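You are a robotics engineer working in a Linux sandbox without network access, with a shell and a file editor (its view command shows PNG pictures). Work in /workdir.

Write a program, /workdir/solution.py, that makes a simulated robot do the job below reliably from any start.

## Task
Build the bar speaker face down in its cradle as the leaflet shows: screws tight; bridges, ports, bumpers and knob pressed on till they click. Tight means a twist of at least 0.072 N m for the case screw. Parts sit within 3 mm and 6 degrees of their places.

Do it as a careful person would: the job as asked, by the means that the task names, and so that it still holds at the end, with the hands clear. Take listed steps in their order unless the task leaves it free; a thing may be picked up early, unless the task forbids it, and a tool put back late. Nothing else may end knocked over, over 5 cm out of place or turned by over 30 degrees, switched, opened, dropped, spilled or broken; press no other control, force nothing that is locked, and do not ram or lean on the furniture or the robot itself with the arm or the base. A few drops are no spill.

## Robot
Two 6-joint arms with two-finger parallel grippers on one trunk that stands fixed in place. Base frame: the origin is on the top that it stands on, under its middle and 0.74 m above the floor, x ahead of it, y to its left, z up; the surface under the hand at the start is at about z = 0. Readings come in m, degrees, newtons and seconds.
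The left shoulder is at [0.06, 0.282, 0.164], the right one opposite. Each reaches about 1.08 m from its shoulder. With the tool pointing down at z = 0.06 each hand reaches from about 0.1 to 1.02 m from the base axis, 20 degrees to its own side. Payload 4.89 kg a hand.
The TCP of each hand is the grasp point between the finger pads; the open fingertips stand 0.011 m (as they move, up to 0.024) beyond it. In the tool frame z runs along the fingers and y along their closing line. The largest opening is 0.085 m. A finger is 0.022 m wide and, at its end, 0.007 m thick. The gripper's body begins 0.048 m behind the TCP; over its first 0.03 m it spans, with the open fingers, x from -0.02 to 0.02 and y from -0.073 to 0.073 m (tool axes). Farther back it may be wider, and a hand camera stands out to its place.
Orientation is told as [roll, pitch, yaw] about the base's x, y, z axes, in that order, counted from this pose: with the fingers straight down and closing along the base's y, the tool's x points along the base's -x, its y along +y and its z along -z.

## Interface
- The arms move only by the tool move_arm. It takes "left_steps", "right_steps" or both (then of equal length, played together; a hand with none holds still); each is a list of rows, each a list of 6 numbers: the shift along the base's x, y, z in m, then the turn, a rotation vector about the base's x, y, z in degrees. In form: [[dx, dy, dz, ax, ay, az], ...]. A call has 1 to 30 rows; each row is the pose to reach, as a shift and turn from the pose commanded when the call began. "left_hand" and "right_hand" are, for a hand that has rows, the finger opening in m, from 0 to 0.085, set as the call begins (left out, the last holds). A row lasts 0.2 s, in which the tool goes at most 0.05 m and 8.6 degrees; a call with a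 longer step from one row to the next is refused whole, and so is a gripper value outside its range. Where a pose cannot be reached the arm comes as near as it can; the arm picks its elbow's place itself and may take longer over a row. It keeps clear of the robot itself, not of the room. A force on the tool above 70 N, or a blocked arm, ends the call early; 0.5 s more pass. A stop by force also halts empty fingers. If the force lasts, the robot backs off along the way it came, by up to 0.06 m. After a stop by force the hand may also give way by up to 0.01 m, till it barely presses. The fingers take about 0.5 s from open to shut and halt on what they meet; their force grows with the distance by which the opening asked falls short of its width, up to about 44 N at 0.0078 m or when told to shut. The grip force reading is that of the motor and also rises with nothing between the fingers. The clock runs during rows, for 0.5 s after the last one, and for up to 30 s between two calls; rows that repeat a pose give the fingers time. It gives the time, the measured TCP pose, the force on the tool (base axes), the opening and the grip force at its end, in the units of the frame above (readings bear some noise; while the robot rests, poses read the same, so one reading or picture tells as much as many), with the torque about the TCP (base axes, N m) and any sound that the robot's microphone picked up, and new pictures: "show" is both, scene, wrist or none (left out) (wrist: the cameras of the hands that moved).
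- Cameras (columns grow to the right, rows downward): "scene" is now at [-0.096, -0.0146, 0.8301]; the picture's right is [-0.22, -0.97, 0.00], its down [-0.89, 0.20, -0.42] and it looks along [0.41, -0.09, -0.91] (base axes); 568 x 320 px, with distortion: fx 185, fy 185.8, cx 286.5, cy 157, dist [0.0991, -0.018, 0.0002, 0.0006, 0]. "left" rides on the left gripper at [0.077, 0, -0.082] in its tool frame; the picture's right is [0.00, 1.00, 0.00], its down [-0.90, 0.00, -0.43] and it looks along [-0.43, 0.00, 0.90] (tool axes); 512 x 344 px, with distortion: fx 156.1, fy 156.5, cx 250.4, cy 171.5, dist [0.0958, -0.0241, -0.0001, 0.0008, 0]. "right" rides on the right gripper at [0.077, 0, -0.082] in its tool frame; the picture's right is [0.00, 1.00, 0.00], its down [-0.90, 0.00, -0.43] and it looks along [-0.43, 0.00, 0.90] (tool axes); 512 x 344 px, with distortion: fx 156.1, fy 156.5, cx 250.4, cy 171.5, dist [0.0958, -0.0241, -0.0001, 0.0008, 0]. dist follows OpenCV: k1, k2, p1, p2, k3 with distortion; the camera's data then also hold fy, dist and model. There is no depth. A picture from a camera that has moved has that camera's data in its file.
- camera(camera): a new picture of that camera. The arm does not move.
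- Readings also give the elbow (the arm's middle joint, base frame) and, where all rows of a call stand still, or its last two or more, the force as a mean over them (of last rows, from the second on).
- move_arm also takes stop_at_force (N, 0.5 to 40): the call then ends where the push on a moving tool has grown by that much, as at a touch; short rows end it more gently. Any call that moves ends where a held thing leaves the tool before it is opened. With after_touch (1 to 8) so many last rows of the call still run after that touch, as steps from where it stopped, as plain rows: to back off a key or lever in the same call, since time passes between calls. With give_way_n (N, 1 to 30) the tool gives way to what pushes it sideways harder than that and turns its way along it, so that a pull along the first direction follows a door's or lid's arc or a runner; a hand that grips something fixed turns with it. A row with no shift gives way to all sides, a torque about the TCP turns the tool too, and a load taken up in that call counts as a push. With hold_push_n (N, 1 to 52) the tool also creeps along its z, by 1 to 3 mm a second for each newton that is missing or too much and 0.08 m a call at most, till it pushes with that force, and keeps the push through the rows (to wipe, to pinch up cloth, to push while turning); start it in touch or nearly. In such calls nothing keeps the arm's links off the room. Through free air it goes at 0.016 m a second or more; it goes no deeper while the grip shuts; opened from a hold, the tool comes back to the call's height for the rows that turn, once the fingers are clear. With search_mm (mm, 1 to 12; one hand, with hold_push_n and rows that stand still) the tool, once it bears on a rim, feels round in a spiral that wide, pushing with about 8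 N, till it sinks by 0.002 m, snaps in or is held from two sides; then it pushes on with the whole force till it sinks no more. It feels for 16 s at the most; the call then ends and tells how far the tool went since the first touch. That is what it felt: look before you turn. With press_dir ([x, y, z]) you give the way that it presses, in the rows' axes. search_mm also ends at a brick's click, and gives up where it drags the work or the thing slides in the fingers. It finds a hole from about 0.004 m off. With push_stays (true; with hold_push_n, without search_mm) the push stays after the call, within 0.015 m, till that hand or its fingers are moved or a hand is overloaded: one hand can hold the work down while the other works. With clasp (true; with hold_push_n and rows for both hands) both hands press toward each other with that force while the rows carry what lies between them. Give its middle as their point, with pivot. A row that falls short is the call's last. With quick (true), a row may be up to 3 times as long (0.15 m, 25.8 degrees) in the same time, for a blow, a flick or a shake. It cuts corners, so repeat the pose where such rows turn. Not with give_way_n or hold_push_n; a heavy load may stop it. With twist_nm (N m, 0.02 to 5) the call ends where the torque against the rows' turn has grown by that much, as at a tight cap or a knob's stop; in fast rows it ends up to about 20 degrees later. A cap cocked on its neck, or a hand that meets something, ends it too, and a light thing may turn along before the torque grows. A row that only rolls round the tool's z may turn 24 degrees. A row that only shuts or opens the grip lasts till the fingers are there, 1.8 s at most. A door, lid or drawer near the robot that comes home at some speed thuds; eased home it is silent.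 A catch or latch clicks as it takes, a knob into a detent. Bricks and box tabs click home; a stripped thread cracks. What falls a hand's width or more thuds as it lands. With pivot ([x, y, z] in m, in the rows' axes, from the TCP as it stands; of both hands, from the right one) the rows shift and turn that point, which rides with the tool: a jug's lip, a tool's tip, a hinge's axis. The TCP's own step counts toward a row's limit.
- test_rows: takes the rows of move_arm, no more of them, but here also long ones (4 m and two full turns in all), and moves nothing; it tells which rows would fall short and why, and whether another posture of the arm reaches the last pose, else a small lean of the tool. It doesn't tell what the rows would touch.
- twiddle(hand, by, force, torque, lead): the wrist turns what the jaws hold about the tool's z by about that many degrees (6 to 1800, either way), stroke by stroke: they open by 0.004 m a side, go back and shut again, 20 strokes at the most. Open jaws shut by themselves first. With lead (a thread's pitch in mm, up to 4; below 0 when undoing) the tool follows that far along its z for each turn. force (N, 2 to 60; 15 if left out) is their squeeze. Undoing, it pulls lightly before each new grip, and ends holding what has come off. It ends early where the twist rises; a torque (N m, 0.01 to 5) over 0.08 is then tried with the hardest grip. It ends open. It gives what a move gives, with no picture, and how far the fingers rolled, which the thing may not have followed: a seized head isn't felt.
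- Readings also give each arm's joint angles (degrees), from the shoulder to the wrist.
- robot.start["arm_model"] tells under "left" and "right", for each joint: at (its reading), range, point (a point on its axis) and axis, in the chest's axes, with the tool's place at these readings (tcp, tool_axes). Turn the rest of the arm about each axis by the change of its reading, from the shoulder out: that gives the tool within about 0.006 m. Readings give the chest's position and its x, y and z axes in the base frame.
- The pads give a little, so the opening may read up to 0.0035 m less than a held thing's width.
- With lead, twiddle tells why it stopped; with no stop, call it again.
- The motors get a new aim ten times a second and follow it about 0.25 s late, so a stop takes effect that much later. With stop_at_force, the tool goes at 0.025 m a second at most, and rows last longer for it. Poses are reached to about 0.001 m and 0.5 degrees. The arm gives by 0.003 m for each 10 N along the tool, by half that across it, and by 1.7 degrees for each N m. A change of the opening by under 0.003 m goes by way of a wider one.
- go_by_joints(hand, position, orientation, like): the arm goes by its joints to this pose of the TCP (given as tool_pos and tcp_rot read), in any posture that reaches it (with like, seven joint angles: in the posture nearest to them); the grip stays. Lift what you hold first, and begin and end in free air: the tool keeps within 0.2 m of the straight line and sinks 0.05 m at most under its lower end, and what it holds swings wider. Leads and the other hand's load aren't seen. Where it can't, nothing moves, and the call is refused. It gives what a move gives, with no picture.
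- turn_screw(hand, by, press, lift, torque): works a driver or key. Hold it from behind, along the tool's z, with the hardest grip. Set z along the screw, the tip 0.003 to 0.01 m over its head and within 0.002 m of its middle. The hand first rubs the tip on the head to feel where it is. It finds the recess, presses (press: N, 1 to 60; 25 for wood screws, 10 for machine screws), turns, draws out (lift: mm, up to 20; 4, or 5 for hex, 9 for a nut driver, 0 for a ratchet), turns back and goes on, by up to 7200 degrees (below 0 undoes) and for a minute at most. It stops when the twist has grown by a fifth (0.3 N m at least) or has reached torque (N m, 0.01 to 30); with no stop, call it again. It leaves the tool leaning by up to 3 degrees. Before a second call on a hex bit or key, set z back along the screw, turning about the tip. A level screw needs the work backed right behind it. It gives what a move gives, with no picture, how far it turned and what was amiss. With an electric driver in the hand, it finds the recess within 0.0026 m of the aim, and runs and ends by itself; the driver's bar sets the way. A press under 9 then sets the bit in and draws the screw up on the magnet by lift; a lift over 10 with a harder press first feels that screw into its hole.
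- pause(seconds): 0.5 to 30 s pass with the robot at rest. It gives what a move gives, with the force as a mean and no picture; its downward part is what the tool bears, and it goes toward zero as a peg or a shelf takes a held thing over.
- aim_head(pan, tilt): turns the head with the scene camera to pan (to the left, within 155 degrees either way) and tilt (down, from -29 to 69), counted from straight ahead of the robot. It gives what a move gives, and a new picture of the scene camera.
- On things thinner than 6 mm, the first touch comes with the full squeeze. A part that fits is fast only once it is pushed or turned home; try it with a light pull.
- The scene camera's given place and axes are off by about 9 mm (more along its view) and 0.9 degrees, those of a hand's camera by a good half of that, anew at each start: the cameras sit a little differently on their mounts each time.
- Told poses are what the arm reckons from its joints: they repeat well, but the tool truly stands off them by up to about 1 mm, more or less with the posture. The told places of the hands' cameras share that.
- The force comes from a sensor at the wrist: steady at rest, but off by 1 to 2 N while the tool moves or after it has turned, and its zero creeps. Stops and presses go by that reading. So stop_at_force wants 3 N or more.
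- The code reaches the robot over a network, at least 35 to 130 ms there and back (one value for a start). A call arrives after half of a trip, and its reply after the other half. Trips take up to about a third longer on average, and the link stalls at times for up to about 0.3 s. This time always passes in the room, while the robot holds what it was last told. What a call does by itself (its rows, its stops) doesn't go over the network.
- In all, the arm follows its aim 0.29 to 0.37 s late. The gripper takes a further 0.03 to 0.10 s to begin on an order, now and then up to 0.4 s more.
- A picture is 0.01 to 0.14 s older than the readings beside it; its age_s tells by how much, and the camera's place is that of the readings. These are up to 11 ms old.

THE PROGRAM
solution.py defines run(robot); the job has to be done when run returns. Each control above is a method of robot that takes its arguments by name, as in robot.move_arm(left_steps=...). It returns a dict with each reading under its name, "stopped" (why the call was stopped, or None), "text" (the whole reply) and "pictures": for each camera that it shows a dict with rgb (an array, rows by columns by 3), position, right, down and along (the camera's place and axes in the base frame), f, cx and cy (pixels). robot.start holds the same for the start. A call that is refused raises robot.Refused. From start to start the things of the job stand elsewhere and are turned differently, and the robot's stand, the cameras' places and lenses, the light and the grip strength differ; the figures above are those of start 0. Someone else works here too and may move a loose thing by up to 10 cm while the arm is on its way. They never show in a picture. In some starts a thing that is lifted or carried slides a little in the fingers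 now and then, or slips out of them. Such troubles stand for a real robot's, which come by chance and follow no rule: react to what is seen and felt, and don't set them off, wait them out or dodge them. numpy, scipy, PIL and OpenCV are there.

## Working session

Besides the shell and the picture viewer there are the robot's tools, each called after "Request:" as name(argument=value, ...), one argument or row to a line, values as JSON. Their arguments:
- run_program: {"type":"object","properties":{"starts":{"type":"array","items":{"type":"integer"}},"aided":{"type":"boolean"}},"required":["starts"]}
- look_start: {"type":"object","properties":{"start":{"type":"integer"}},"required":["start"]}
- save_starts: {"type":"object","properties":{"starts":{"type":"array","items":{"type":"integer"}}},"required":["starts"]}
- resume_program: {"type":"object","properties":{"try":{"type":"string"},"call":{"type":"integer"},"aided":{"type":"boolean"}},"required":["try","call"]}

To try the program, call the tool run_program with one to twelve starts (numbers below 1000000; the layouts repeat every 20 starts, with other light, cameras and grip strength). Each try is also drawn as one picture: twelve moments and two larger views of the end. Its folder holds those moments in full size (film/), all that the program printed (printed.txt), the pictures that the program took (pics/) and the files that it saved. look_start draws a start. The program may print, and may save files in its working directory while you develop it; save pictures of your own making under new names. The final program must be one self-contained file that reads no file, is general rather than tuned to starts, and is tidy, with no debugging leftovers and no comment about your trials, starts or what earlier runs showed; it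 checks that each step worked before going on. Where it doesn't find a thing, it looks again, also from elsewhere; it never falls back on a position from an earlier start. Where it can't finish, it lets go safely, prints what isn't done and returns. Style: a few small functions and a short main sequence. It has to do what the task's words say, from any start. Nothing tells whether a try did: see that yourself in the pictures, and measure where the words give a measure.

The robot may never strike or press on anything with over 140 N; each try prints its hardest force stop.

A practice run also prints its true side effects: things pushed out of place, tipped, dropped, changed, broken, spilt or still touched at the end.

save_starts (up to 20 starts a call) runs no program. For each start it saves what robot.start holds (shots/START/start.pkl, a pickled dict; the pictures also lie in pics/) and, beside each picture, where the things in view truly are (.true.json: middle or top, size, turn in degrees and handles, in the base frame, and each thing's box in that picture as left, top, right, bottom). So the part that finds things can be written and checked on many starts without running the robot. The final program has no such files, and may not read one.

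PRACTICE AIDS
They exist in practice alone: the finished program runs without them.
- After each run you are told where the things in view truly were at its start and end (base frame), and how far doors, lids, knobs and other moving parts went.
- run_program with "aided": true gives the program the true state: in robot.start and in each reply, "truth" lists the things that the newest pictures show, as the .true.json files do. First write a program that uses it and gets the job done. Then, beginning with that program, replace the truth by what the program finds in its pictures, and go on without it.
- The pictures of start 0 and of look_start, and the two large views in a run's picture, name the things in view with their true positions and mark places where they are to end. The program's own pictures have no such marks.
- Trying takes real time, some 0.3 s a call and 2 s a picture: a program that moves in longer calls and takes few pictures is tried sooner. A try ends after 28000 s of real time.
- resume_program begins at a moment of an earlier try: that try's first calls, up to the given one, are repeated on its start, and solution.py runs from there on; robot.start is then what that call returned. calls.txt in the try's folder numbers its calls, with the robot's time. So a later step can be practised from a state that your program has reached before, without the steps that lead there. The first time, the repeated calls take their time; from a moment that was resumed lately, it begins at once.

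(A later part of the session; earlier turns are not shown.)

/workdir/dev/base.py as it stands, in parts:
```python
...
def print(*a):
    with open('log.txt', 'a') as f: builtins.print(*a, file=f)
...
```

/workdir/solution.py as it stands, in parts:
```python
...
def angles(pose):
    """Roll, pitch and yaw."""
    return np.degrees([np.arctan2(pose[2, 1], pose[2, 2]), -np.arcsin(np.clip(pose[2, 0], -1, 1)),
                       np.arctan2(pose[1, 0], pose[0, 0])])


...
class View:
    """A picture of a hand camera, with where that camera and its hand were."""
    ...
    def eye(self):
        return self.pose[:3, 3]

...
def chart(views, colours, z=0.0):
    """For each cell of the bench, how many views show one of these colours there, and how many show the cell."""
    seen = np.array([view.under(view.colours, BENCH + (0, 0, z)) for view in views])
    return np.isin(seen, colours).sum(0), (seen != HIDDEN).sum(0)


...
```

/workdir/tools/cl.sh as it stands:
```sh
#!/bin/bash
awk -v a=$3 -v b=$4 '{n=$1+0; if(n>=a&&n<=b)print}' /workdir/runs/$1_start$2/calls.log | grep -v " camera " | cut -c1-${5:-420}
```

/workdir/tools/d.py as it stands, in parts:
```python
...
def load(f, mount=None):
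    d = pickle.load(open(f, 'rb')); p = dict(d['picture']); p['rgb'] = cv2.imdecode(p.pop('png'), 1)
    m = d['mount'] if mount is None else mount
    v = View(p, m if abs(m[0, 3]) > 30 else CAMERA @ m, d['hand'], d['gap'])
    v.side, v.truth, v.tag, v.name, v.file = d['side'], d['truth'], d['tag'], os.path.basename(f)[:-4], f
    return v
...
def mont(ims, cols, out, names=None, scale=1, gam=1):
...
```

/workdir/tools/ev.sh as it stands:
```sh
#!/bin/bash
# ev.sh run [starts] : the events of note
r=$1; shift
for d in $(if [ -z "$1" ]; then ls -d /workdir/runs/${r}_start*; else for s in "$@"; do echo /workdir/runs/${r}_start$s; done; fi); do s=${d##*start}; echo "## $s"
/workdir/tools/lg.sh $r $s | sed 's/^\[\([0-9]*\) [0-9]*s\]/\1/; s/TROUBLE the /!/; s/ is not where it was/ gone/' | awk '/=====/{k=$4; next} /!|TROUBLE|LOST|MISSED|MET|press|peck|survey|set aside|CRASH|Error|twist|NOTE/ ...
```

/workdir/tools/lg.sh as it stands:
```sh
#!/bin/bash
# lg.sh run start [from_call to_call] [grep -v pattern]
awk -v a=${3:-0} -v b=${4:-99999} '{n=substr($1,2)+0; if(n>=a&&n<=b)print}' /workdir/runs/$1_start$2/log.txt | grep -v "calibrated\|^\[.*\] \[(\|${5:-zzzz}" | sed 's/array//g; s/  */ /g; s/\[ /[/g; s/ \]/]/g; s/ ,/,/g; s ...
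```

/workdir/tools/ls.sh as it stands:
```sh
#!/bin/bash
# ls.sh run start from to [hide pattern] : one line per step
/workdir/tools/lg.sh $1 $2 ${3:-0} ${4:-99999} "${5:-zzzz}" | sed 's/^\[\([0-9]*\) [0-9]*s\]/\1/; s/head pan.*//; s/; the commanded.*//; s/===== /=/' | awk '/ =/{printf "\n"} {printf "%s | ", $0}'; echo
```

Request:
run_program(
  starts=[100,101,103,104,106,107,108,109],
  aided=true,
)

```text
start 100: the program ran to its end; ended at 1454 s after 816 calls; force stops 0; side effects: none; picture: runs/025_start100/film.png
truly, at the start (base frame, m): front housing middle [0.426, -0.1, 0.022], turned -91.0 degrees; steel mesh disc middle [0.181, -0.08, 0.003], turned -77.0 degrees; bar driver middle [0.211, 0.206, 0.012], turned 142.0 degrees; steel mesh disc middle [0.036, 0.235, 0.003], turned 91.0 degrees; bar driver middle [0.12, 0.016, 0.012], turned 86.0 degrees; blue cell pack middle [0.461, 0.122, 0.01], turned -80.0 degrees; sound board middle [0.351, 0.448, 0.024], turned -8.0 degrees; rear shell middle [0.424, -0.383, 0.019], turned 0.0 degrees; driver bridge middle [0.288, 0.344, 0.004], turned 59.0 degrees; driver bridge middle [0.584, 0.211, 0.004], turned -16.0 degrees; bass port middle [0.161, 0.093, 0.011], turned 3.0 degrees; rubber bumper middle [0.505, 0.244, 0.006], turned 114.0 degrees; bass port middle [0.31, 0.165, 0.011], turned 58.0 degrees; rubber bumper middle [0.381, 0.138, 0.006], turned 153.0 degrees; ribbed knob middle [0.404, 0.338, 0.008], turned 106.0 degrees; leaflet middle [0.623, -0.089, 0.133], turned -88.0 degrees
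truly, at the end (base frame, m): front housing middle [0.29, -0.081, 0.034], turned -90.0 degrees; sound board middle [0.29, -0.119, 0.045], turned -89.0 degrees; rear shell middle [0.29, -0.082, 0.055], turned -90.0 degrees; case screw middle [0.255, -0.241, 0.052], turned -86.0 degrees; case screw middle [0.325, 0.079, 0.052], turned -2.0 degrees; case screw middle [0.254, 0.079, 0.052], turned 22.0 degrees; bass port middle [0.315, -0.004, 0.055], turned 33.0 degrees; rubber bumper middle [0.29, 0.04, 0.064], turned 72.0 degrees; bass port middle [0.315, -0.16, 0.055], turned 75.0 degrees; rubber bumper middle [0.29, -0.204, 0.064], turned 113.0 degrees; ribbed knob middle [0.278, -0.129, 0.067], turned 54.0 degrees; medium coil middle [0.28, -0.975, 0.011], turned -90.0 degrees
A screw is down and withstands 0.13 N m.
A screw is down and withstands 0.12 N m.
A screw is down and withstands 0.12 N m.
A screw is down and withstands 0.09 N m.
The speaker is built.

start 101: the program ran to its end; ended at 1424 s after 775 calls; force stops 0; side effects: none; picture: runs/025_start101/film.png
truly, at the start (base frame, m): front housing middle [0.447, -0.067, 0.022], turned -90.0 degrees; steel mesh disc middle [0.148, 0.169, 0.003], turned 139.0 degrees; bar driver middle [0.346, 0.443, 0.012], turned -96.0 degrees; steel mesh disc middle [0.132, 0.285, 0.003], turned -19.0 degrees; bar driver middle [0.657, 0.248, 0.012], turned 95.0 degrees; blue cell pack middle [0.298, 0.197, 0.01], turned 84.0 degrees; sound board middle [0.368, 0.212, 0.024], turned -11.0 degrees; rear shell middle [0.37, -0.37, 0.019], turned 0.0 degrees; driver bridge middle [0.473, 0.177, 0.004], turned 129.0 degrees; driver bridge middle [0.217, 0.196, 0.004], turned -85.0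 degrees; case screw middle [0.318, -0.483, 0.01], turned -7.0 degrees; bass port middle [0.232, 0.324, 0.011], turned 102.0 degrees; rubber bumper middle [0.384, 0.311, 0.006], turned 11.0 degrees; bass port middle [0.136, 0.031, 0.011], turned -107.0 degrees; rubber bumper middle [0.334, 0.338, 0.006], turned 109.0 degrees; ribbed knob middle [0.536, 0.263, 0.008], turned -14.0 degrees
truly, at the end (base frame, m): front housing middle [0.29, -0.08, 0.034], turned -90.0 degrees; sound board middle [0.29, -0.118, 0.045], turned -91.0 degrees; rear shell middle [0.29, -0.081, 0.055], turned -90.0 degrees; case screw middle [0.326, 0.08, 0.052], turned 28.0 degrees; case screw middle [0.254, -0.24, 0.052], turned -70.0 degrees; bass port middle [0.315, -0.159, 0.055], turned 23.0 degrees; rubber bumper middle [0.289, -0.203, 0.064], turned -38.0 degrees; bass port middle [0.316, -0.003, 0.055], turned 66.0 degrees; rubber bumper middle [0.291, 0.041, 0.064], turned 48.0 degrees; ribbed knob middle [0.278, -0.128, 0.067], turned -58.0 degrees; medium coil middle [0.28, -0.975, 0.011], turned -90.0 degrees
A screw is down and withstands 0.12 N m.
A screw is down and withstands 0.11 N m.
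A screw is down and withstands 0.09 N m.
A screw is down and withstands 0.13 N m.
The speaker is built.

start 103: the program ran to its end; ended at 910 s after 808 calls; force stops 0; side effects: none; picture: runs/025_start103/film.png
truly, at the start (base frame, m): front housing middle [0.434, -0.021, 0.022], turned 94.0 degrees; steel mesh disc middle [0.214, 0.387, 0.003], turned 63.0 degrees; bar driver middle [0.379, 0.346, 0.012], turned -157.0 degrees; steel mesh disc middle [0.02, 0.19, 0.003], turned -81.0 degrees; bar driver middle [0.158, 0.125, 0.012], turned 143.0 degrees; blue cell pack middle [0.584, 0.315, 0.01], turned 87.0 degrees; sound board middle [0.411, 0.229, 0.024], turned -152.0 degrees; rear shell middle [0.403, -0.258, 0.019], turned 0.0 degrees; driver bridge middle [0.454, 0.458, 0.004], turned 46.0 degrees; driver bridge middle [0.56, 0.435, 0.004], turned 89.0 degrees; rubber bumper middle [0.318, 0.57, 0.006], turned -71.0 degrees; bass port middle [0.273, 0.261, 0.011], turned -180.0 degrees; ribbed knob middle [0.195, 0.204, 0.008], turned 77.0 degrees; leaflet middle [0.629, 0.02, 0.133], turned -90.0 degrees
truly, at the end (base frame, m): front housing middle [0.291, 0.02, 0.034], turned -90.0 degrees; steel mesh disc middle [0.291, 0.132, 0.018], turned 87.0 degrees; bar driver middle [0.379, 0.346, 0.012], turned -157.0 degrees; steel mesh disc middle [0.193, 0.163, 0.006], turned 148.0 degrees; bar driver middle [0.158, 0.125, 0.012], turned 143.0 degrees; blue cell pack middle [0.584, 0.315, 0.01], turned 87.0 degrees; sound board middle [0.411, 0.229, 0.024], turned -152.0 degrees; rear shell middle [0.403, -0.258, 0.019], turned 0.0 degrees; driver bridge middle [0.454, 0.458, 0.004], turned 46.0 degrees; driver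 bridge middle [0.56, 0.435, 0.004], turned 89.0 degrees; case screw middle [0.184, -0.104, 0.01], turned 57.0 degrees; bass port middle [0.258, 0.505, 0.011], turned -164.0 degrees; bass port middle [0.273, 0.261, 0.011], turned -180.0 degrees; rubber bumper middle [0.114, 0.284, 0.006], turned -99.0 degrees; ribbed knob middle [0.194, 0.204, 0.008], turned 77.0 degrees; medium coil middle [0.28, -0.875, 0.011], turned -90.0 degrees
Stopped because no mesh disc was found. Not done: mesh disc, driver, driver, bridge, bridge, sound board, cell pack, rear shell, screw, screw, screw, screw, bumper, bumper, port, port, knob.

start 104: the program ran to its end; ended at 1198 s after 1118 calls; force stops 9, the hardest at 97 N; side effects: none; picture: runs/025_start104/film.png
truly, at the start (base frame, m): front housing middle [0.422, 0.013, 0.022], turned -90.0 degrees; steel mesh disc middle [0.157, 0.232, 0.003], turned 58.0 degrees; bar driver middle [0.15, 0.062, 0.012], turned -22.0 degrees; steel mesh disc middle [0.223, 0.581, 0.003], turned 87.0 degrees; bar driver middle [0.553, 0.564, 0.012], turned 63.0 degrees; blue cell pack middle [0.468, 0.424, 0.01], turned -81.0 degrees; sound board middle [0.282, 0.316, 0.024], turned -114.0 degrees; rear shell middle [0.46, -0.244, 0.019], turned -177.0 degrees; driver bridge middle [0.497, 0.321, 0.004], turned 19.0 degrees; driver bridge middle [0.38, 0.513, 0.004], turned 129.0 degrees; bass port middle [0.13, 0.305, 0.011], turned 48.0 degrees; rubber bumper middle [0.378, 0.289, 0.006], turned 64.0 degrees; bass port middle [0.291, 0.531, 0.011], turned -99.0 degrees; rubber bumper middle [0.41, 0.333, 0.006], turned -171.0 degrees; ribbed knob middle [0.579, 0.431, 0.008], turned -24.0 degrees; leaflet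 middle [0.615, 0.055, 0.133], turned -88.0 degrees
truly, at the end (base frame, m): front housing middle [0.29, 0.07, 0.034], turned -90.0 degrees; steel mesh disc middle [0.29, 0.182, 0.018], turned 76.0 degrees; bar driver middle [0.15, 0.062, 0.012], turned -22.0 degrees; steel mesh disc middle [0.289, -0.042, 0.018], turned -143.0 degrees; bar driver middle [0.29, 0.181, 0.033], turned -56.0 degrees; blue cell pack middle [0.463, 0.436, 0.01], turned -82.0 degrees; sound board middle [0.282, 0.316, 0.024], turned -114.0 degrees; rear shell middle [0.46, -0.281, 0.019], turned -166.0 degrees; driver bridge middle [0.47, 0.381, 0.004], turned 19.0 degrees; driver bridge middle [0.38, 0.513, 0.004], turned 129.0 degrees; bass port middle [0.13, 0.305, 0.011], turned 48.0 degrees; rubber bumper middle [0.33, 0.291, 0.006], turned 140.0 degrees; bass port middle [0.291, 0.531, 0.011], turned -99.0 degrees; rubber bumper middle [0.384, 0.377, 0.006], turned 136.0 degrees; ribbed knob middle [0.579, 0.431, 0.008], turned -24.0 degrees; large coil middle [0.28, -0.9, 0.014], turned -90.0 degrees
Stopped because the driver is not where it was. Not done: driver, bridge, bridge, sound board, cell pack, rear shell, screw, screw, screw, screw, bumper, bumper, port, port, knob.

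start 106: the program ran to its end; ended at 1350 s after 759 calls; force stops 0; side effects: none; picture: runs/025_start106/film.png
truly, at the start (base frame, m): front housing middle [0.416, -0.144, 0.022], turned -89.0 degrees; steel mesh disc middle [0.072, -0.101, 0.003], turned 101.0 degrees; bar driver middle [0.415, 0.197, 0.012], turned -11.0 degrees; steel mesh disc middle [0.544, 0.13, 0.003], turned -77.0 degrees; bar driver middle [0.211, 0.128, 0.012], turned -8.0 degrees; blue cell pack middle [0.518, 0.334, 0.01], turned 103.0 degrees; sound board middle [0.416, 0.377, 0.024], turned -28.0 degrees; rear shell middle [0.343, -0.433, 0.019], turned -5.0 degrees; driver bridge middle [0.111, 0.031, 0.004], turned 55.0 degrees; driver bridge middle [0.585, 0.213, 0.004], turned -162.0 degrees; case screw middle [0.294, -0.351, 0.01], turned -43.0 degrees; bass port middle [0.297, 0.148, 0.011], turned 127.0 degrees; rubber bumper middle [0.331, 0.07, 0.006], turned 90.0 degrees; bass port middle [0.102, 0.243, 0.011], turned -86.0 degrees; rubber bumper middle [0.379, 0.299, 0.006], turned -77.0 degrees; ribbed knob middle [0.382, 0.082, 0.008], turned 1.0 degrees
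truly, at the end (base frame, m): front housing middle [0.24, -0.131, 0.034], turned -90.0 degrees; sound board middle [0.24, -0.169, 0.045], turned -90.0 degrees; rear shell middle [0.24, -0.132, 0.055], turned -90.0 degrees; case screw middle [0.204, -0.291, 0.052], turned -5.0 degrees; bass port middle [0.265, -0.21, 0.055], turned 75.0 degrees; rubber bumper middle [0.241, -0.01, 0.064], turned 90.0 degrees; bass port middle [0.265, -0.054, 0.055], turned -159.0 degrees; rubber bumper middle [0.239, -0.254, 0.064], turned -122.0 degrees; ribbed knob middle [0.228, -0.179, 0.067], turned 0.0 degrees; medium coil middle [0.23, -1.025, 0.011], turned -90.0 degrees; large coil middle [0.23, -1.1, 0.014], turned -90.0 degrees
A screw is down and withstands 0.10 N m.
A screw is down and withstands 0.15 N m.
A screw is down and withstands 0.12 N m.
A screw is down and withstands 0.11 N m.
The speaker is built.

start 107: the program ran to its end; ended at 1485 s after 906 calls; force stops 0; side effects: none; picture: runs/025_start107/film.png
truly, at the start (base frame, m): front housing middle [0.45, 0.078, 0.022], turned -84.0 degrees; steel mesh disc middle [0.317, 0.401, 0.003], turned 162.0 degrees; bar driver middle [0.097, 0.162, 0.012], turned 17.0 degrees; steel mesh disc middle [0.295, 0.505, 0.003], turned -60.0 degrees; bar driver middle [0.219, 0.399, 0.012], turned -35.0 degrees; blue cell pack middle [0.459, 0.618, 0.01], turned 33.0 degrees; sound board middle [0.506, 0.528, 0.024], turned -113.0 degrees; rear shell middle [0.37, -0.17, 0.019], turned 0.0 degrees; driver bridge middle [0.455, 0.323, 0.004], turned -160.0 degrees; driver bridge middle [0.208, 0.654, 0.004], turned 139.0 degrees; case screw middle [0.174, -0.111, 0.01], turned -1.0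 degrees; case screw middle [0.168, -0.347, 0.01], turned -67.0 degrees; case screw middle [0.307, -0.262, 0.01], turned 174.0 degrees; case screw middle [0.342, -0.4, 0.01], turned 168.0 degrees; bass port middle [0.556, 0.387, 0.011], turned 27.0 degrees; rubber bumper middle [0.413, 0.396, 0.006], turned 42.0 degrees
truly, at the end (base frame, m): front housing middle [0.29, 0.12, 0.034], turned -90.0 degrees; sound board middle [0.291, 0.082, 0.045], turned -89.0 degrees; rear shell middle [0.29, 0.121, 0.055], turned -90.0 degrees; case screw middle [0.255, 0.28, 0.052], turned -55.0 degrees; case screw middle [0.325, 0.281, 0.052], turned 148.0 degrees; case screw middle [0.256, -0.04, 0.052], turned -118.0 degrees; bass port middle [0.316, 0.043, 0.055], turned 87.0 degrees; rubber bumper middle [0.291, -0.001, 0.064], turned -27.0 degrees; bass port middle [0.315, 0.199, 0.055], turned 173.0 degrees; rubber bumper middle [0.29, 0.243, 0.064], turned -45.0 degrees; ribbed knob middle [0.279, 0.072, 0.067], turned 162.0 degrees; large coil middle [0.28, -0.85, 0.014], turned -90.0 degrees; medium coil middle [0.28, -0.775, 0.011], turned -90.0 degrees
A screw is down and withstands 0.11 N m.
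A screw is down and withstands 0.15 N m.
A screw is down and withstands 0.15 N m.
A screw is down and withstands 0.09 N m.
The speaker is built.

start 108: the program ran to its end; ended at 1566 s after 1214 calls; force stops 0; side effects: none; picture: runs/025_start108/film.png
truly, at the start (base frame, m): front housing middle [0.44, 0.126, 0.022], turned -90.0 degrees; steel mesh disc middle [0.173, 0.335, 0.003], turned 92.0 degrees; bar driver middle [0.173, 0.495, 0.012], turned 45.0 degrees; steel mesh disc middle [0.175, 0.073, 0.003], turned -64.0 degrees; bar driver middle [0.276, 0.407, 0.012], turned -89.0 degrees; blue cell pack middle [0.191, 0.616, 0.01], turned 19.0 degrees; sound board middle [0.441, 0.531, 0.024], turned 0.0 degrees; rear shell middle [0.37, -0.192, 0.019], turned 1.0 degrees; driver bridge middle [0.517, 0.384, 0.004], turned 20.0 degrees; driver bridge middle [0.535, 0.586, 0.004], turned 141.0 degrees; case screw middle [0.329, -0.369, 0.01], turned -86.0 degrees; bass port middle [0.252, 0.521, 0.011], turned 119.0 degrees; rubber bumper middle [0.288, 0.584, 0.006], turned 166.0 degrees; bass port middle [0.507, 0.478, 0.011], turned -160.0 degrees; rubber bumper middle [0.322, 0.662, 0.006], turned -87.0 degrees; ribbed knob middle [0.619, 0.411, 0.008], turned 80.0 degrees
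truly, at the end (base frame, m): front housing middle [0.291, 0.121, 0.034], turned -90.0 degrees; sound board middle [0.291, 0.083, 0.045], turned -89.0 degrees; rear shell middle [0.292, 0.122, 0.055], turned -90.0 degrees; case screw middle [0.256, 0.281, 0.052], turned -99.0 degrees; case screw middle [0.326, -0.039, 0.052], turned 90.0 degrees; case screw middle [0.326, 0.281, 0.052], turned -62.0 degrees; case screw middle [0.256, -0.039, 0.052], turned 56.0 degrees; bass port middle [0.317, 0.2, 0.055], turned 73.0 degrees; rubber bumper middle [0.292, 0.0, 0.064], turned 60.0 degrees; bass port middle [0.317, 0.044, 0.055], turned 173.0 degrees; rubber bumper middle [0.292, 0.244, 0.064], turned -147.0 degrees; ribbed knob middle [0.28, 0.073, 0.067], turned 132.0 degrees; large coil middle [0.28, -0.85, 0.014], turned -90.0 degrees; medium coil middle [0.28, -0.775, 0.011], turned -90.0 degrees
A screw is down and withstands 0.18 N m.
A screw is down and withstands 0.18 N m.
A screw is down and withstands 0.18 N m.
A screw is down and withstands 0.11 N m.
The speaker is built.

start 109: the program ran to its end; ended at 1980 s after 1403 calls; force stops 0; side effects: none; picture: runs/025_start109/film.png
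truly, at the start (base frame, m): front housing middle [0.435, 0.107, 0.022], turned -101.0 degrees; steel mesh disc middle [0.146, 0.057, 0.003], turned 0.0 degrees; bar driver middle [0.195, 0.535, 0.012], turned 110.0 degrees; steel mesh disc middle [0.349, 0.328, 0.003], turned 10.0 degrees; bar driver middle [0.381, 0.609, 0.012], turned 59.0 degrees; blue cell pack middle [0.1, 0.144, 0.01], turned 31.0 degrees; sound board middle [0.2, 0.45, 0.024], turned -87.0 degrees; rear shell middle [0.364, -0.23, 0.019], turned 1.0 degrees; driver bridge middle [0.325, 0.399, 0.004], turned 171.0 degrees; driver bridge middle [0.587, 0.352, 0.004], turned 44.0 degrees; case screw middle [0.37, -0.129, 0.01], turned -31.0 degrees; case screw middle [0.399, -0.098, 0.01], turned -176.0 degrees; bass port middle [0.177, 0.359, 0.011], turned -12.0 degrees; rubber bumper middle [0.445, 0.371, 0.006], turned 143.0 degrees; bass port middle [0.116, 0.256, 0.011], turned -122.0 degrees; rubber bumper middle [0.275, 0.529, 0.006], turned -35.0 degrees
truly, at the end (base frame, m): front housing middle [0.291, 0.069, 0.034], turned -90.0 degrees; sound board middle [0.29, 0.031, 0.045], turned -90.0 degrees; rear shell middle [0.291, 0.069, 0.055], turned -90.0 degrees; case screw middle [0.326, -0.091, 0.052], turned -17.0 degrees; case screw middle [0.255, -0.091, 0.052], turned 123.0 degrees; case screw middle [0.326, 0.229, 0.052], turned 41.0 degrees; bass port middle [0.316, -0.009, 0.055], turned 111.0 degrees; rubber bumper middle [0.291, 0.191, 0.064], turned 124.0 degrees; bass port middle [0.316, 0.147, 0.055], turned 168.0 degrees; rubber bumper middle [0.291, -0.053, 0.064], turned -162.0 degrees; ribbed knob middle [0.298, 0.008, 0.066], turned 110.0 degrees; large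 coil middle [0.28, -0.9, 0.014], turned -90.0 degrees; medium coil middle [0.28, -0.825, 0.011], turned -90.0 degrees
A screw is down and withstands 0.10 N m.
A screw is down and withstands 0.14 N m.
A screw is down and withstands 0.10 N m.
A screw is down and withstands 0.11 N m.
Stopped because no knob was found. Not done: knob.
```

```bash
cd /workdir; tail -qn1 runs/025_start*/printed.txt | cut -c1-120; tools/ev.sh 025 | cut -c1-700
```

```text
The speaker is built.
The speaker is built.
Stopped because no mesh disc was found. Not done: mesh disc, driver, driver, bridge, bridge, sound board, cell pack, rea
Stopped because the driver is not where it was. Not done: driver, bridge, bridge, sound board, cell pack, rear shell, sc
The speaker is built.
The speaker is built.
The speaker is built.
Stopped because no knob was found. Not done: knob.
## 100
<screw> 421 twist [0.18 0.13] | 495 twist [0.12 0.12] | 512 p[-0.51 0.03 7.] | 514 p[0.09 -0.67 6.9] | 516 p[0.39 0.83 6.8] | 518 p[-0.71 -0.37 7.] | 520 p[0.79 -0.37 6.4] | 522 p[-0.81 0.83 6.9] | 524 p[-0.61 -1.07 7.] | 526 p[1.59 0.63 0.2] | 586 twist [0.14 0.12] | 661 twist [0.12 0.09] | 
<bumper> 703 press {} [-0.13 0.55 0.4] 1 | 
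<port> 748 press {} [0.59 -0.34 13.6] 0 | 749 press {'search_mm': 4} [-5.51 1.26 8.2] 0 | 749 !port did not go in | 755 set aside [400. 228.] | 767 !port gone | 
## 101
<driver> 203 press {} [0.61 -0.18 3.3] 0 | 204 press {'search_mm': 4} [-2.69 -0.58 2.2] 0 | 204 !driver did not go in | 210 set aside [424. 108.] | 
<cell> 338 press {} [0.77 -0.03 3.91] 0 | 339 press {'search_mm': 4} [1.17 -2.43 -1.39] 0 | 
<screw> 439 twist [0.13 0.12] | 506 twist [0.1 0.11] | 580 twist [0.11 0.09] | 601 p[-0.65 0.92 0.] | 653 twist [0.11 0.13] | 
## 103
<mesh> 149 set aside [424. 132.] | 183 !left arm stopped: stopped in row 9 (left hand): the held thing left the tool; the commanded pose is now the measured one | 189 set aside [424. 132.] | 199 !mesh disc gone | 200 survey for mesh disc left | 233 survey for mesh disc right | 270 survey for mesh disc left | 295 survey for mesh disc right | 320 TROUBLE no mesh disc was found | 321 survey for mesh disc right | 354 survey for mesh disc left | 391 survey for mesh disc right | 416 survey for mesh disc left | 441 TROUBLE no mesh disc was found | 442 survey for mesh disc left | 475 survey for mesh disc right | 512 survey for mesh disc left | 537 survey for mesh disc right | 562 TROUBLE no mesh dis
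## 104
<mesh> 149 set aside [424. 228.] | 161 !left arm stopped: stopped in row 13 (left hand): the held thing left the tool; the commanded pose is now the measured one | 161 LOST mesh disc [323.66 193.98 125.1] 47.1 | 196 survey for mesh disc right | 238 survey for mesh disc left | 283 !left arm stopped: stopped in row 6 (left hand): the force on the tool passed its limit at 70 N (the readings are from after the stop); the commanded pose is now the measured one | 284 survey for mesh disc left | 286 !left arm stopped: stopped in row 5 (left hand): the force on the tool passed its limit at 76 N (the readings are from after the stop); the commanded pose is now the measured one | 287 survey for mesh d
<driver> 531 !left arm stopped: stopped in row 2 (left hand): the force on the tool passed its limit at 84 N (the readings are from after the stop); the commanded pose is now the measured one | 536 !left arm stopped: stopped in row 3 (left hand): the force on the tool passed its limit at 70 N (the readings are from after the stop); the commanded pose is now the measured one | 545 MET SOMETHING | 547 !left arm stopped: stopped in row 6 (left hand): the force on the tool passed its limit at 97 N (the readings are from after the stop); the commanded pose is now the measured one | 548 survey for driver left | 590 survey for driver right | 636 survey for driver left | 661 survey for driver right 
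## 106
<screw> 401 twist [0.11 0.1] | 489 twist [0.02 0.04 0.1 0.15] | 556 twist [0.11 0.12] | 634 twist [0.13 0.11] | 
<bumper> 650 press {} [0.8 0.42 5.1] 0 | 651 press {'search_mm': 4} [-0.1 -2.28 0.5] 1 | 678 press {} [-0.2 1.01 -0.2] 1 | 
## 107
<mesh> 171 set aside [424. 228.] | 183 !left arm stopped: stopped in row 8 (left hand): the held thing left the tool; the commanded pose is now the measured one | 183 LOST mesh disc [380.48 155.63 124.7] 49.6 | 
<driver> 226 !left arm stopped: stopped in row 9 (left hand): the held thing left the tool; the commanded pose is now the measured one | 226 LOST driver [270.38 223.53 125.8] 28.8 | 251 set aside [424. 228.] | 283 MISSED | 289 !driver gone | 
<bridge> 328 press {} [0.41 0.29 0.2] 1 | 
<cell> 393 !left arm stopped: stopped in row 15 (left hand): the held thing left the tool; the commanded pose is now the measured one | 393 LOST cell pack [357.78 338.53 124.3] 30.4 | 
<screw> 517 twist [0.08 0.11] | 526 !screw gone | 606 twist [0.02 0.04 0.03 0.12 0.15] | 673 twist [0.18 0.15] | 681 !left arm stopped: out of reach | 772 twist [0.09 0.09] | 
<bumper> 792 set aside [424. 228.] | 
## 108
<mesh> 207 set aside [400. -396.] | 
<driver> 271 set aside [424. 228.] | 304 !driver gone | 
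<bridge> 343 set aside [424. 228.] | 
<cell> 425 set aside [424. 228.] | 
<screw> 797 !screw is out of reach | 872 twist [0.18 0.18] | 943 twist [0.07 0.13 0.18] | 1010 twist [0.11 0.18] | 1077 twist [0.11 0.11] | 
<bumper> 1097 press {} [-0.48 -0.4 0.2] 1 | 
<port> 1142 set aside [424. 228.] | 
<knob> 1202 press {} [0.85 -0.02 8.11] 0 | 1203 press {'search_mm': 4} [0.25 -1.72 -0.19] 0 | 
## 109
<mesh> 145 !left arm stopped: stopped in row 12 (left hand): the held thing left the tool; the commanded pose is now the measured one | 145 LOST mesh disc [319.9 254.66 124.6] 49.6 | 
<driver> 236 set aside [424. 228.] | 
<sound> 319 set aside [424. 228.] | 
<rear> 383 press {} [0.04 -0.69 6.79] 0 | 384 press {'search_mm': 4} [0.64 -3.69 1.29] 0 | 
<screw> 472 twist [0.11 0.1] | 560 twist [0.11 0.14] | 627 twist [0.1 0.1] | 644 p[-0.85 0.77 -0.7] | 711 twist [0.08 0.11] | 
<bumper> 753 set aside [424. 228.] | 765 !left arm stopped: stopped in row 10 (left hand): the held thing left the tool; the commanded pose is now the measured one | 765 LOST bumper [338.2 48.76 128.6] 13.3 | 790 press {} [-0.02 -0.02 -0.1] 0 | 
<port> 867 MET SOMETHING | 873 !port gone | 874 survey for port right | 910 survey for port left | 1025 set aside [424. 228.] | 
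<knob> 1059 !left arm stopped: stopped in row 7 (left hand): the held thing left the tool; the commanded pose is now the measured one | 1059 LOST knob [384.6 351.76 127.6] 19.7 | 1080 !left arm stopped: stopped in row 8 (left hand): the held thing left the tool; the commanded pose is now the measured one | 1080 LOST knob [368.5 342.26 127.3] 18.8 | 1089 survey for knob left | 1138 press {} [0.81 -0.11 6.1] 0 | 1139 press {'search_mm': 4} [-1.59 0.89 5.7] 0 | 1139 !knob did not go in | 1145 set aside [424. 228.] | 1162 press {} [1.09 -0.3 5.9] 0 | 1163 press {'search_mm': 4} [0.29 1. -5.3] 0 | 1170 pressed 15 7.5 | 1171 pressed 30 7.3 | 1172 pressed 48 6.9 | 1178 !knob does not sit in its pla
```

```bash
cd /workdir && sed -i 's/; s\/ is not where it was\/ gone\//; s\/ is not where it was\/ gone\/; s\/ arm stopped: stopped in row\/\/; s\/ ([a-z]* hand): the\/\/; s\/; the commanded.*\/\/; s\/ (the readings.*\/\/; s\/ on the tool passed its limit at\/\/; s\/held thing left the tool\/slip\//' tools/ev.sh && tools/ev.sh 025 104 | cut -c1-1200; tools/ls.sh 025 104 130 200 | cut -c1-1500; tools/cl.sh 025 104 278 286 330
```

```text
## 104
<mesh> 149 set aside [424. 228.] | 161 !left 13 slip | 161 LOST mesh disc [323.66 193.98 125.1] 47.1 | 196 survey for mesh disc right | 238 survey for mesh disc left | 283 !left 6 force 70 N | 284 survey for mesh disc left | 286 !left 5 force 76 N | 287 survey for mesh disc left | 289 !left 5 force 86 N | 290 survey for mesh disc left | 292 !left 6 force 82 N | 293 survey for mesh disc left | 295 !left 5 force 78 N | 296 survey for mesh disc left | 338 survey for mesh disc right | 384 survey for mesh disc left | 390 !left 13 force 88 N | 391 survey for mesh disc left | 433 survey for mesh disc right | 
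<driver> 531 !left 2 force 84 N | 536 !left 3 force 70 N | 545 MET SOMETHING | 547 !left 6 force 97 N | 548 survey for driver left | 590 survey for driver right | 636 survey for driver left | 661 survey for driver right | 686 TROUBLE no driver was found | 687 survey for driver right | 729 survey for driver left | 775 survey for driver right | 800 survey for driver left | 825 TROUBLE no driver was found | 826 survey for driver left | 868 survey for driver right | 914 survey for driver left | 939 survey for driver right | 964 TROUBLE no driver was found | 965 survey for driver right | 1007 survey for driver left | 1053 survey for driver right | 1078 survey for driver left | 1114 !driver gone | 
132 top -0.1 0 | 
133 =install mesh disc | 135 hold mesh disc [223. 581.] left cost 26.0 [20. 87.] False | 136 seen mesh disc [0.18 0.16 -0.01] sup 1.00 48 | 138 seen mesh disc [0.13 0.13 -0.01] sup 1.00 48 | 142 gripped 55.1 18.1 | 143 in hand ([0.7 0. -1.7 4.4 0.] 0.81 37) | 149 set aside [424. 228.] | 151 hold mesh disc [424. 229.] left cost 2.8 [-0. -15.] True | 152 seen mesh disc [-0.17 -0.41 -0.01] sup 0.98 48 | 154 seen mesh disc [0.14 0.28 -0.02] sup 1.00 48 | 158 gripped 53.6 14.2 | 159 in hand ([0.4 -0.1 -1.9 2.5 -0.] 0.88 33) | 161 TROUBLE the left arm stopped: stopped in row 13 (left hand): the held thing left the tool | 
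161 =install mesh disc | 161 LOST mesh disc [323.66 193.98 125.1] 47.1 | 176 hold mesh disc [158. 232.] right cost 4.4 [-0. 72.] True | 177 seen mesh disc [-0.49 0.39 -0.01] sup 0.81 48 | 179 seen mesh disc [-0.13 -0.27 -0.01] sup 0.88 48 | 183 gripped 53.6 13.9 | 184 in hand ([0.2 -0.1 -1.1 2.1 0.] 0.85 33) | 187 at seat ([-0.2 -0.3 -0.7 2.5 0.] 0.79 33) 53.6 90.0 | 189 touch [0.21 0.08 0.1] 0 | 195 top 0.4 0 | 
196 =install mesh disc | 196 survey for mesh disc right | 
279 344.7 l test_rows can_follow<travel {'steps': 8} every row is in reach
280 347.4 l  travel<look_from {'steps': 9, 'hand': 0.085} [0.5107,0.2996,0.146]|[0.4,13.3,-13.6]|F[14.4,-5.2,47.9]|mean force: [15.81,-5.12,46.46]|M[0.65,2.6,0.86]|gap0.0851|G0.0
282 347.4 l test_rows can_follow<travel {'steps': 10} every row is in reach
283 349.3 l  travel<look_from {'steps': 11, 'hand': 0.085} [0.4868,0.1991,0.1528]|[-4.8,11.1,-28.2]|F[5.3,0.0,9.9]|M[0.42,0.8,0.17]|gap0.0851|G0.1|stops so far: 1,the hardest at 70 N|stopped in row 6 (left hand): the force on the tool passed its limit at 70 N (the readings are from after the stop); the commanded pose is now the 
284 350.2 l  rise<recover {'steps': 1} [0.4874,0.1993,0.1538]|[-4.3,10.3,-28.1]|F[5.1,0.0,10.1]|mean force: [4.95,0.23,10.04]|M[0.43,0.81,0.16]|gap0.0851|G0.1|stops so far: 1,the hardest at 70 N
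285 350.2 l test_rows can_follow<travel {'steps': 11} every row is in reach
286 352.1 l  travel<look_from {'steps': 12, 'hand': 0.085} [0.4434,0.1609,0.175]|[-3.7,8.4,-28.9]|F[5.0,1.0,12.4]|M[0.68,0.41,1.15]|gap0.084|G0.0|stops so far: 2,the hardest at 76 N|stopped in row 5 (left hand): the force on the tool passed its limit at 76 N (the readings are from after the stop); the commanded pose is now the m
```

View /workdir/runs/025_start104/film.png

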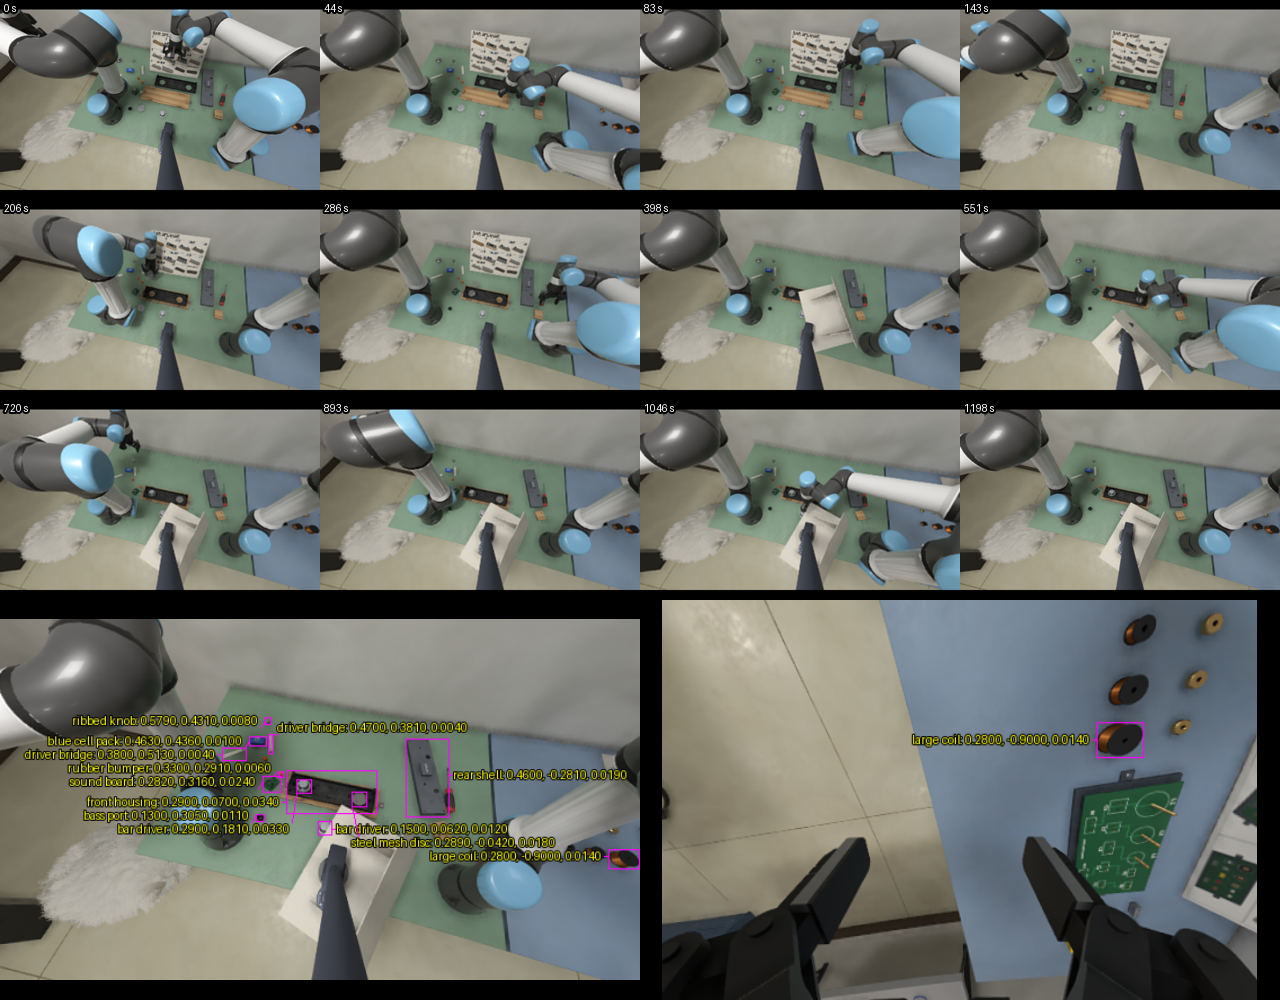

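```bash
cd /workdir && python - <<'E'
import pickle,glob,numpy as np,re
import solution as S
for d in sorted(glob.glob('runs/025_start*')):
    fs=sorted(glob.glob(d+'/state_*.pk'),key=lambda f:int(f.split('_')[-1][:-3]))
    st=pickle.load(open(fs[0],'rb')); p=st['tall'][0][1]
    tr=[t for f in sorted(glob.glob(d+'/v00*.pkl')) for t in pickle.load(open(f,'rb'))['truth'] if t['name']=='leaflet'][:1]
    print(d[-3:],p[:2,3],S.angles(p)[2].round(1),st['wall'],[(t['centre'],t['yaw'],t['size']) for t in tr])
last=None
for f in sorted(glob.glob('runs/025_start104/v0*.pkl')):
    for t in pickle.load(open(f,'rb'))['truth']:
        if t['name']=='leaflet' and (t['centre'],t['yaw'])!=last and f<'runs/025_start104/v0290': last=(t['centre'],t['yaw']); print(f[-9:],last)
E
tools/cl.sh 025 104 262 280 200 | grep -v test_rows
```

```text
100 [625.06 -88.6 ] -87.6 740.0 [([0.623, -0.089, 0.133], -88.0, [0.42, 0.193, 0.265])]
101 [629.71 -90.76] -89.5 744.0 [([0.628, -0.091, 0.133], -90.0, [0.42, 0.193, 0.265])]
103 [631.27  20.2 ] -89.9 740.0 [([0.629, 0.02, 0.133], -90.0, [0.42, 0.193, 0.265])]
104 [ 837.68 -400.36] -90.1 896.0 [([0.615, 0.055, 0.133], -88.0, [0.42, 0.193, 0.265])]
106 [ 582.42 -133.44] -90.6 692.0 [([0.58, -0.133, 0.133], -91.0, [0.42, 0.193, 0.265])]
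107 [631.29 118.82] -90.1 744.0 [([0.629, 0.12, 0.133], -90.0, [0.42, 0.193, 0.265])]
108 [622.44 123.2 ] -87.4 740.0 [([0.62, 0.124, 0.133], -87.0, [0.42, 0.193, 0.265])]
109 [631.14  69.62] -90.0 744.0 [([0.629, 0.07, 0.133], -90.0, [0.42, 0.193, 0.265])]
v0013.pkl ([0.615, 0.055, 0.133], -88.0)
v0257.pkl ([0.596, 0.156, 0.133], -92.0)
v0275.pkl ([0.553, 0.037, 0.133], -93.0)
v0278.pkl ([0.522, 0.03, 0.133], -89.0)
v0281.pkl ([0.492, 0.182, 0.139], -69.0)
262 331.6 l  travel<look_from {'steps': 10, 'hand': 0.085} [0.2613,0.5609,0.1109]|[0.2,30.0,35.0]|F[-2.7,-0.6,-1.9]|M[-0.02,-0.36,0.13]|gap0.0851|G0.0
265 334.0 l  travel<look_from {'steps': 7, 'hand': 0.085} [0.3676,0.6778,0.1257]|[0.0,10.0,39.9]|F[-2.3,-0.3,-2.9]|mean force: [-1.77,0.4,-2.6]|M[-0.04,-0.39,0.08]|gap0.0851|G0.0
268 336.9 l  travel<look_from {'steps': 9, 'hand': 0.085} [0.5805,0.5588,0.1416]|[0.2,4.9,15.2]|F[-1.0,-0.3,-1.5]|mean force: [-0.53,-0.39,-1.27]|M[0.01,-0.2,0.0]|gap0.0851|G0.0
271 340.1 l  travel<look_from {'steps': 7, 'hand': 0.085} [0.6694,0.4208,0.1514]|[-0.1,5.1,0.0]|F[-0.2,-0.4,-1.1]|mean force: [-0.03,-0.29,-0.93]|M[0.06,-0.1,-0.01]|gap0.0851|G0.1
274 342.4 l  travel<look_from {'steps': 7, 'hand': 0.085} [0.645,0.2519,0.1518]|[0.0,5.2,-16.1]|F[0.5,0.0,-0.1]|mean force: [0.65,-0.42,-0.02]|M[-0.01,0.05,-0.01]|gap0.0851|G0.1
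277 344.7 l  travel<look_from {'steps': 7, 'hand': 0.085} [0.605,0.105,0.1515]|[-0.2,5.1,-30.0]|F[1.5,0.1,0.6]|mean force: [1.75,-0.25,0.96]|M[0.0,0.21,-0.02]|gap0.0851|G0.1
280 347.4 l  travel<look_from {'steps': 9, 'hand': 0.085} [0.5107,0.2996,0.146]|[0.4,13.3,-13.6]|F[14.4,-5.2,47.9]|mean force: [15.81,-5.12,46.46]|M[0.65,2.6,0.86]|gap0.0851|G0.0
```

```bash
cd /workdir && cat tools/d.py; cat > tools/fb.py <<'E'
import sys,pickle,glob,numpy as np,cv2
sys.path.insert(0,'/workdir')
import solution as S
def load(f):
    d=pickle.load(open(f,'rb')); p=d['picture']; p['rgb']=cv2.imdecode(p['png'],1) if 'png' in p else p['rgb']
    v=S.View(p,d['mount'],d['hand'],d['gap']); v.d=d; v.name=f[-8:-4]; return v
def states(d): return sorted(glob.glob(d+'/state_*.pk'),key=lambda f:int(f.split('_')[-1][:-3]))
def first_views(d):
    f0=states(d)[0]; n=int(f0.split('_')[-1][:-3]); st=pickle.load(open(f0,'rb'))
    vs=[load(f) for f in sorted(glob.glob(d+'/v*.pkl')) if int(f[-8:-4])<=n]
    out=[]
    for i,side in enumerate(('right','left')):
        mine=[v for v in vs if v.d['side']==side]
        cal=[v for v in mine if np.allclose(v.d['mount'],S.CAMERA)]
        use=[v for v in cal[:2] if v.eye[2]>240]+[v for v in mine if v not in cal]
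        for v in use: v.pose=v.hand@st['arms'][i][0]
        out+=use
    return out,st
if __name__=='__main__':
    ims=[]
    for d in sys.argv[1:]:
        vs,st=first_views('/workdir/runs/'+d)
        bare,seen=S.chart(vs,[S.MAT]); grey,_=S.chart(vs,[S.GREY])
        ims.append(np.uint8(np.dstack([np.minimum(seen,5)*20,255*bare/np.maximum(seen,1),255*grey/np.maximum(seen,1)]))[::-1,::-1])
    cv2.imwrite('/workdir/v/a.png',np.vstack([np.hstack(ims[i:i+2]) for i in range(0,len(ims),2)]))
E
cd tools && python fb.py 025_start104 025_start100 025_start106 025_start109
```

```text
"""offline helpers: load the library from src and saved views"""
import sys, glob, pickle, os, re, time
import numpy as np, cv2
np.set_printoptions(precision=2, suppress=True, linewidth=200)
def lib(pattern='[1-9]*'):
    for f in sorted(glob.glob('/workdir/src/%s.py' % pattern)):
        exec(compile(open(f).read(), f, 'exec'), globals())
log = lambda *a: None
lib()
def load(f, mount=None):
    d = pickle.load(open(f, 'rb')); p = dict(d['picture']); p['rgb'] = cv2.imdecode(p.pop('png'), 1)
    m = d['mount'] if mount is None else mount
    v = View(p, m if abs(m[0, 3]) > 30 else CAMERA @ m, d['hand'], d['gap'])
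    v.side, v.truth, v.tag, v.name, v.file = d['side'], d['truth'], d['tag'], os.path.basename(f)[:-4], f
    return v
def views(run, tag='', side=None):
    vs = [load(f) for f in sorted(glob.glob('/workdir/runs/%s/v*.pkl' % run))]
    return [v for v in vs if re.search(tag, v.tag) and side in (None, v.side)]
def mont(ims, cols, out, names=None, scale=1, gam=1):
    ims = [np.clip(i, 0, 255).astype(np.uint8) for i in ims]
    ims = [np.dstack([i]*3) if i.ndim == 2 else i for i in ims]
    if scale != 1: ims = [cv2.resize(i, None, fx=scale, fy=scale, interpolation=cv2.INTER_CUBIC if scale > 1 else cv2.INTER_AREA) for i in ims]
    H = max(i.shape[0] for i in ims); W = max(i.shape[1] for i in ims)
    ims = [np.pad((255*(i/255.)**gam).astype(np.uint8), ((0, H-i.shape[0]), (0, W-i.shape[1]), (0, 0))) for i in ims]
    if names is not None:
        for i, n in zip(ims, names): cv2.putText(i, str(n), (3, 12), 0, 0.4, (255, 255, 0), 1)
    while len(ims) % cols: ims.append(np.zeros_like(ims[0]))
    cv2.imwrite('/workdir/v/' + out + '.png', np.vstack([np.hstack(ims[i:i+cols]) for i in range(0, len(ims), cols)])[..., ::-1])
S8 = [0, 1, 2, 3, 4, 5, 6, 7, 9, 12, 14, 19]
def draw(v, items, scale=2, crop=None, others=(), gam=0.8):
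    """items: (shape, pose)"""
    im = cv2.resize((255*(np.clip(v.rgb, 0, 255)/255)**gam).astype(np.uint8), None, fx=scale, fy=scale, interpolation=cv2.INTER_CUBIC)
    for shape, pose in items:
        p, o = seen_edges(shape, pose, v, others)
        for u in (v.project(apply(pose, p)) + 0.5) * scale - 0.5:
            cv2.circle(im, tuple((u*16).round().astype(int)), 12, (255, 0, 0), -1, cv2.LINE_AA, 4)
    if crop is not None:
        c, r = crop; u = ((v.project(np.array(c, float))) * scale).round().astype(int); r = int(r * scale)
        u = np.clip(u, 0, [im.shape[1], im.shape[0]])
        im = np.pad(im, ((r, r), (r, r), (0, 0)))[u[1]:u[1]+2*r, u[0]:u[0]+2*r]
    return np.ascontiguousarray(im[::-1, ::-1])
S10 = [0, 1, 22, 3, 4, 5, 6, 7, 8, 9]
def cviews(s, tag='', side=None):
    cal = pickle.load(open('/workdir/dev/cal10.pkl', 'rb'))
    return [load(v.file, cal[s, v.side][0]) for v in views('010_start%d' % s, tag, side)]
def oldview(name, run='004_start0'):
    p = pickle.load(open('/workdir/runs/%s/%s.pkl' % (run, name), 'rb'))
    cal = pickle.load(open('/workdir/dev/cal10.pkl', 'rb'))
    v = View(p, cal[0, p['cam']][0], np.eye(4), 85)
    ref = views('010_start0', 'first', p['cam'])[0]
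    v.hand = v.told @ inverse(ref.told) @ ref.hand; v.name = name
    return v
def truths(s): return pickle.load(open('/workdir/runs/010_start%d/things.pk' % s, 'rb'))

def mock(run):
    """a Worker with the bench of that run's first survey"""
    class R: start = {}
    w = Worker(R); vs = views(run); n = int(re.search(r'\[(\d+) \d+s\] =====', open('/workdir/runs/%s/log.txt' % run).read()).group(1))
    vs = [v for v in vs if int(v.name[1:]) <= n]
    mounts = {v.side: inverse(v.hand) @ v.pose for v in vs}
    for v in vs: v.pose = v.hand @ mounts[v.side]
    c = fit_level(CRADLE, find_cradle(vs[:1]), vs[:10], (12, 8, 5, 3, 1.5)).pose
    w.bench.built = [Thing(CRADLE, turned(c, 180 * (c[0, 1] < 0)))]
    vs = [v for v in vs if v.eye[2] > 240]
    w.bench.find_bounds(vs); w.bench.take_in(vs); w.arm = w.arms[1]; w.views = vs
    return w
```

View /workdir/v/a.png

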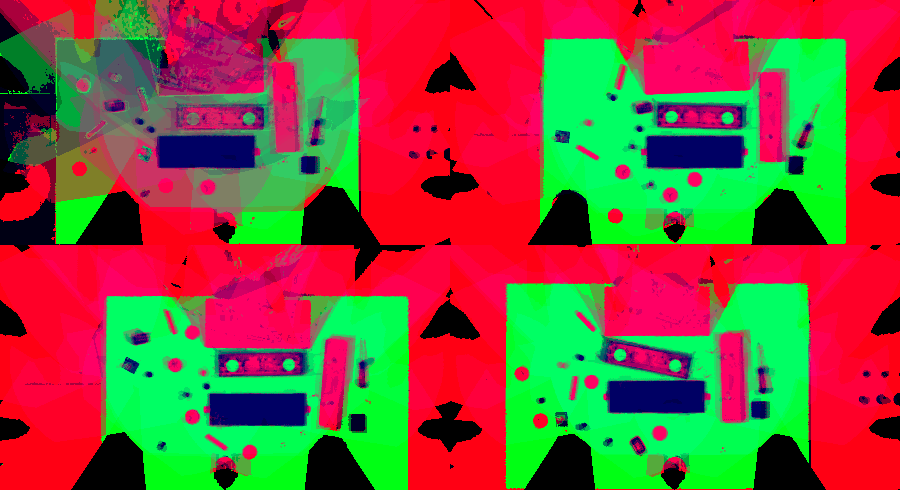

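```bash
cd /workdir/tools && python - <<'E'
from fb import *
from d import mont
vs,st=first_views('/workdir/runs/025_start104')
for v in vs: print(v.name,v.d['side'][0],v.mat_colour,end=' | ')
pal=np.array([(0,160,0),(0,255,0),(255,128,0),(0,0,255),(160,110,50),(40,40,40),(200,200,200),(0,0,0)])
L=[v for v in vs if v.d['side']=='left'][:6:2]
mont([v.rgb for v in L]+[pal[v.colours] for v in L],3,'a',scale=0.7)
E
```

```text
0010 r [106. 122. 100.] | 0013 r [ 98. 112.  92.] | 0039 r [104. 119.  98.] | 0042 r [105. 120.  99.] | 0045 r [104. 119.  99.] | 0048 r [ 99. 113.  92.] | 0051 r [107. 123. 102.] | 0054 r [109. 126. 104.] | 0057 r [85. 97. 80.] | 0064 l [44.  57.5 35. ] | 0067 l [40. 64. 38.] | 0093 l [52. 74. 44.] | 0096 l [68. 83. 58.] | 0099 l [43. 60. 37.] | 0102 l [48. 53. 46.] | 0105 l [128. 128. 128.] | 0108 l [84. 92. 87.] | 0111 l [128. 128. 128.] | 
```

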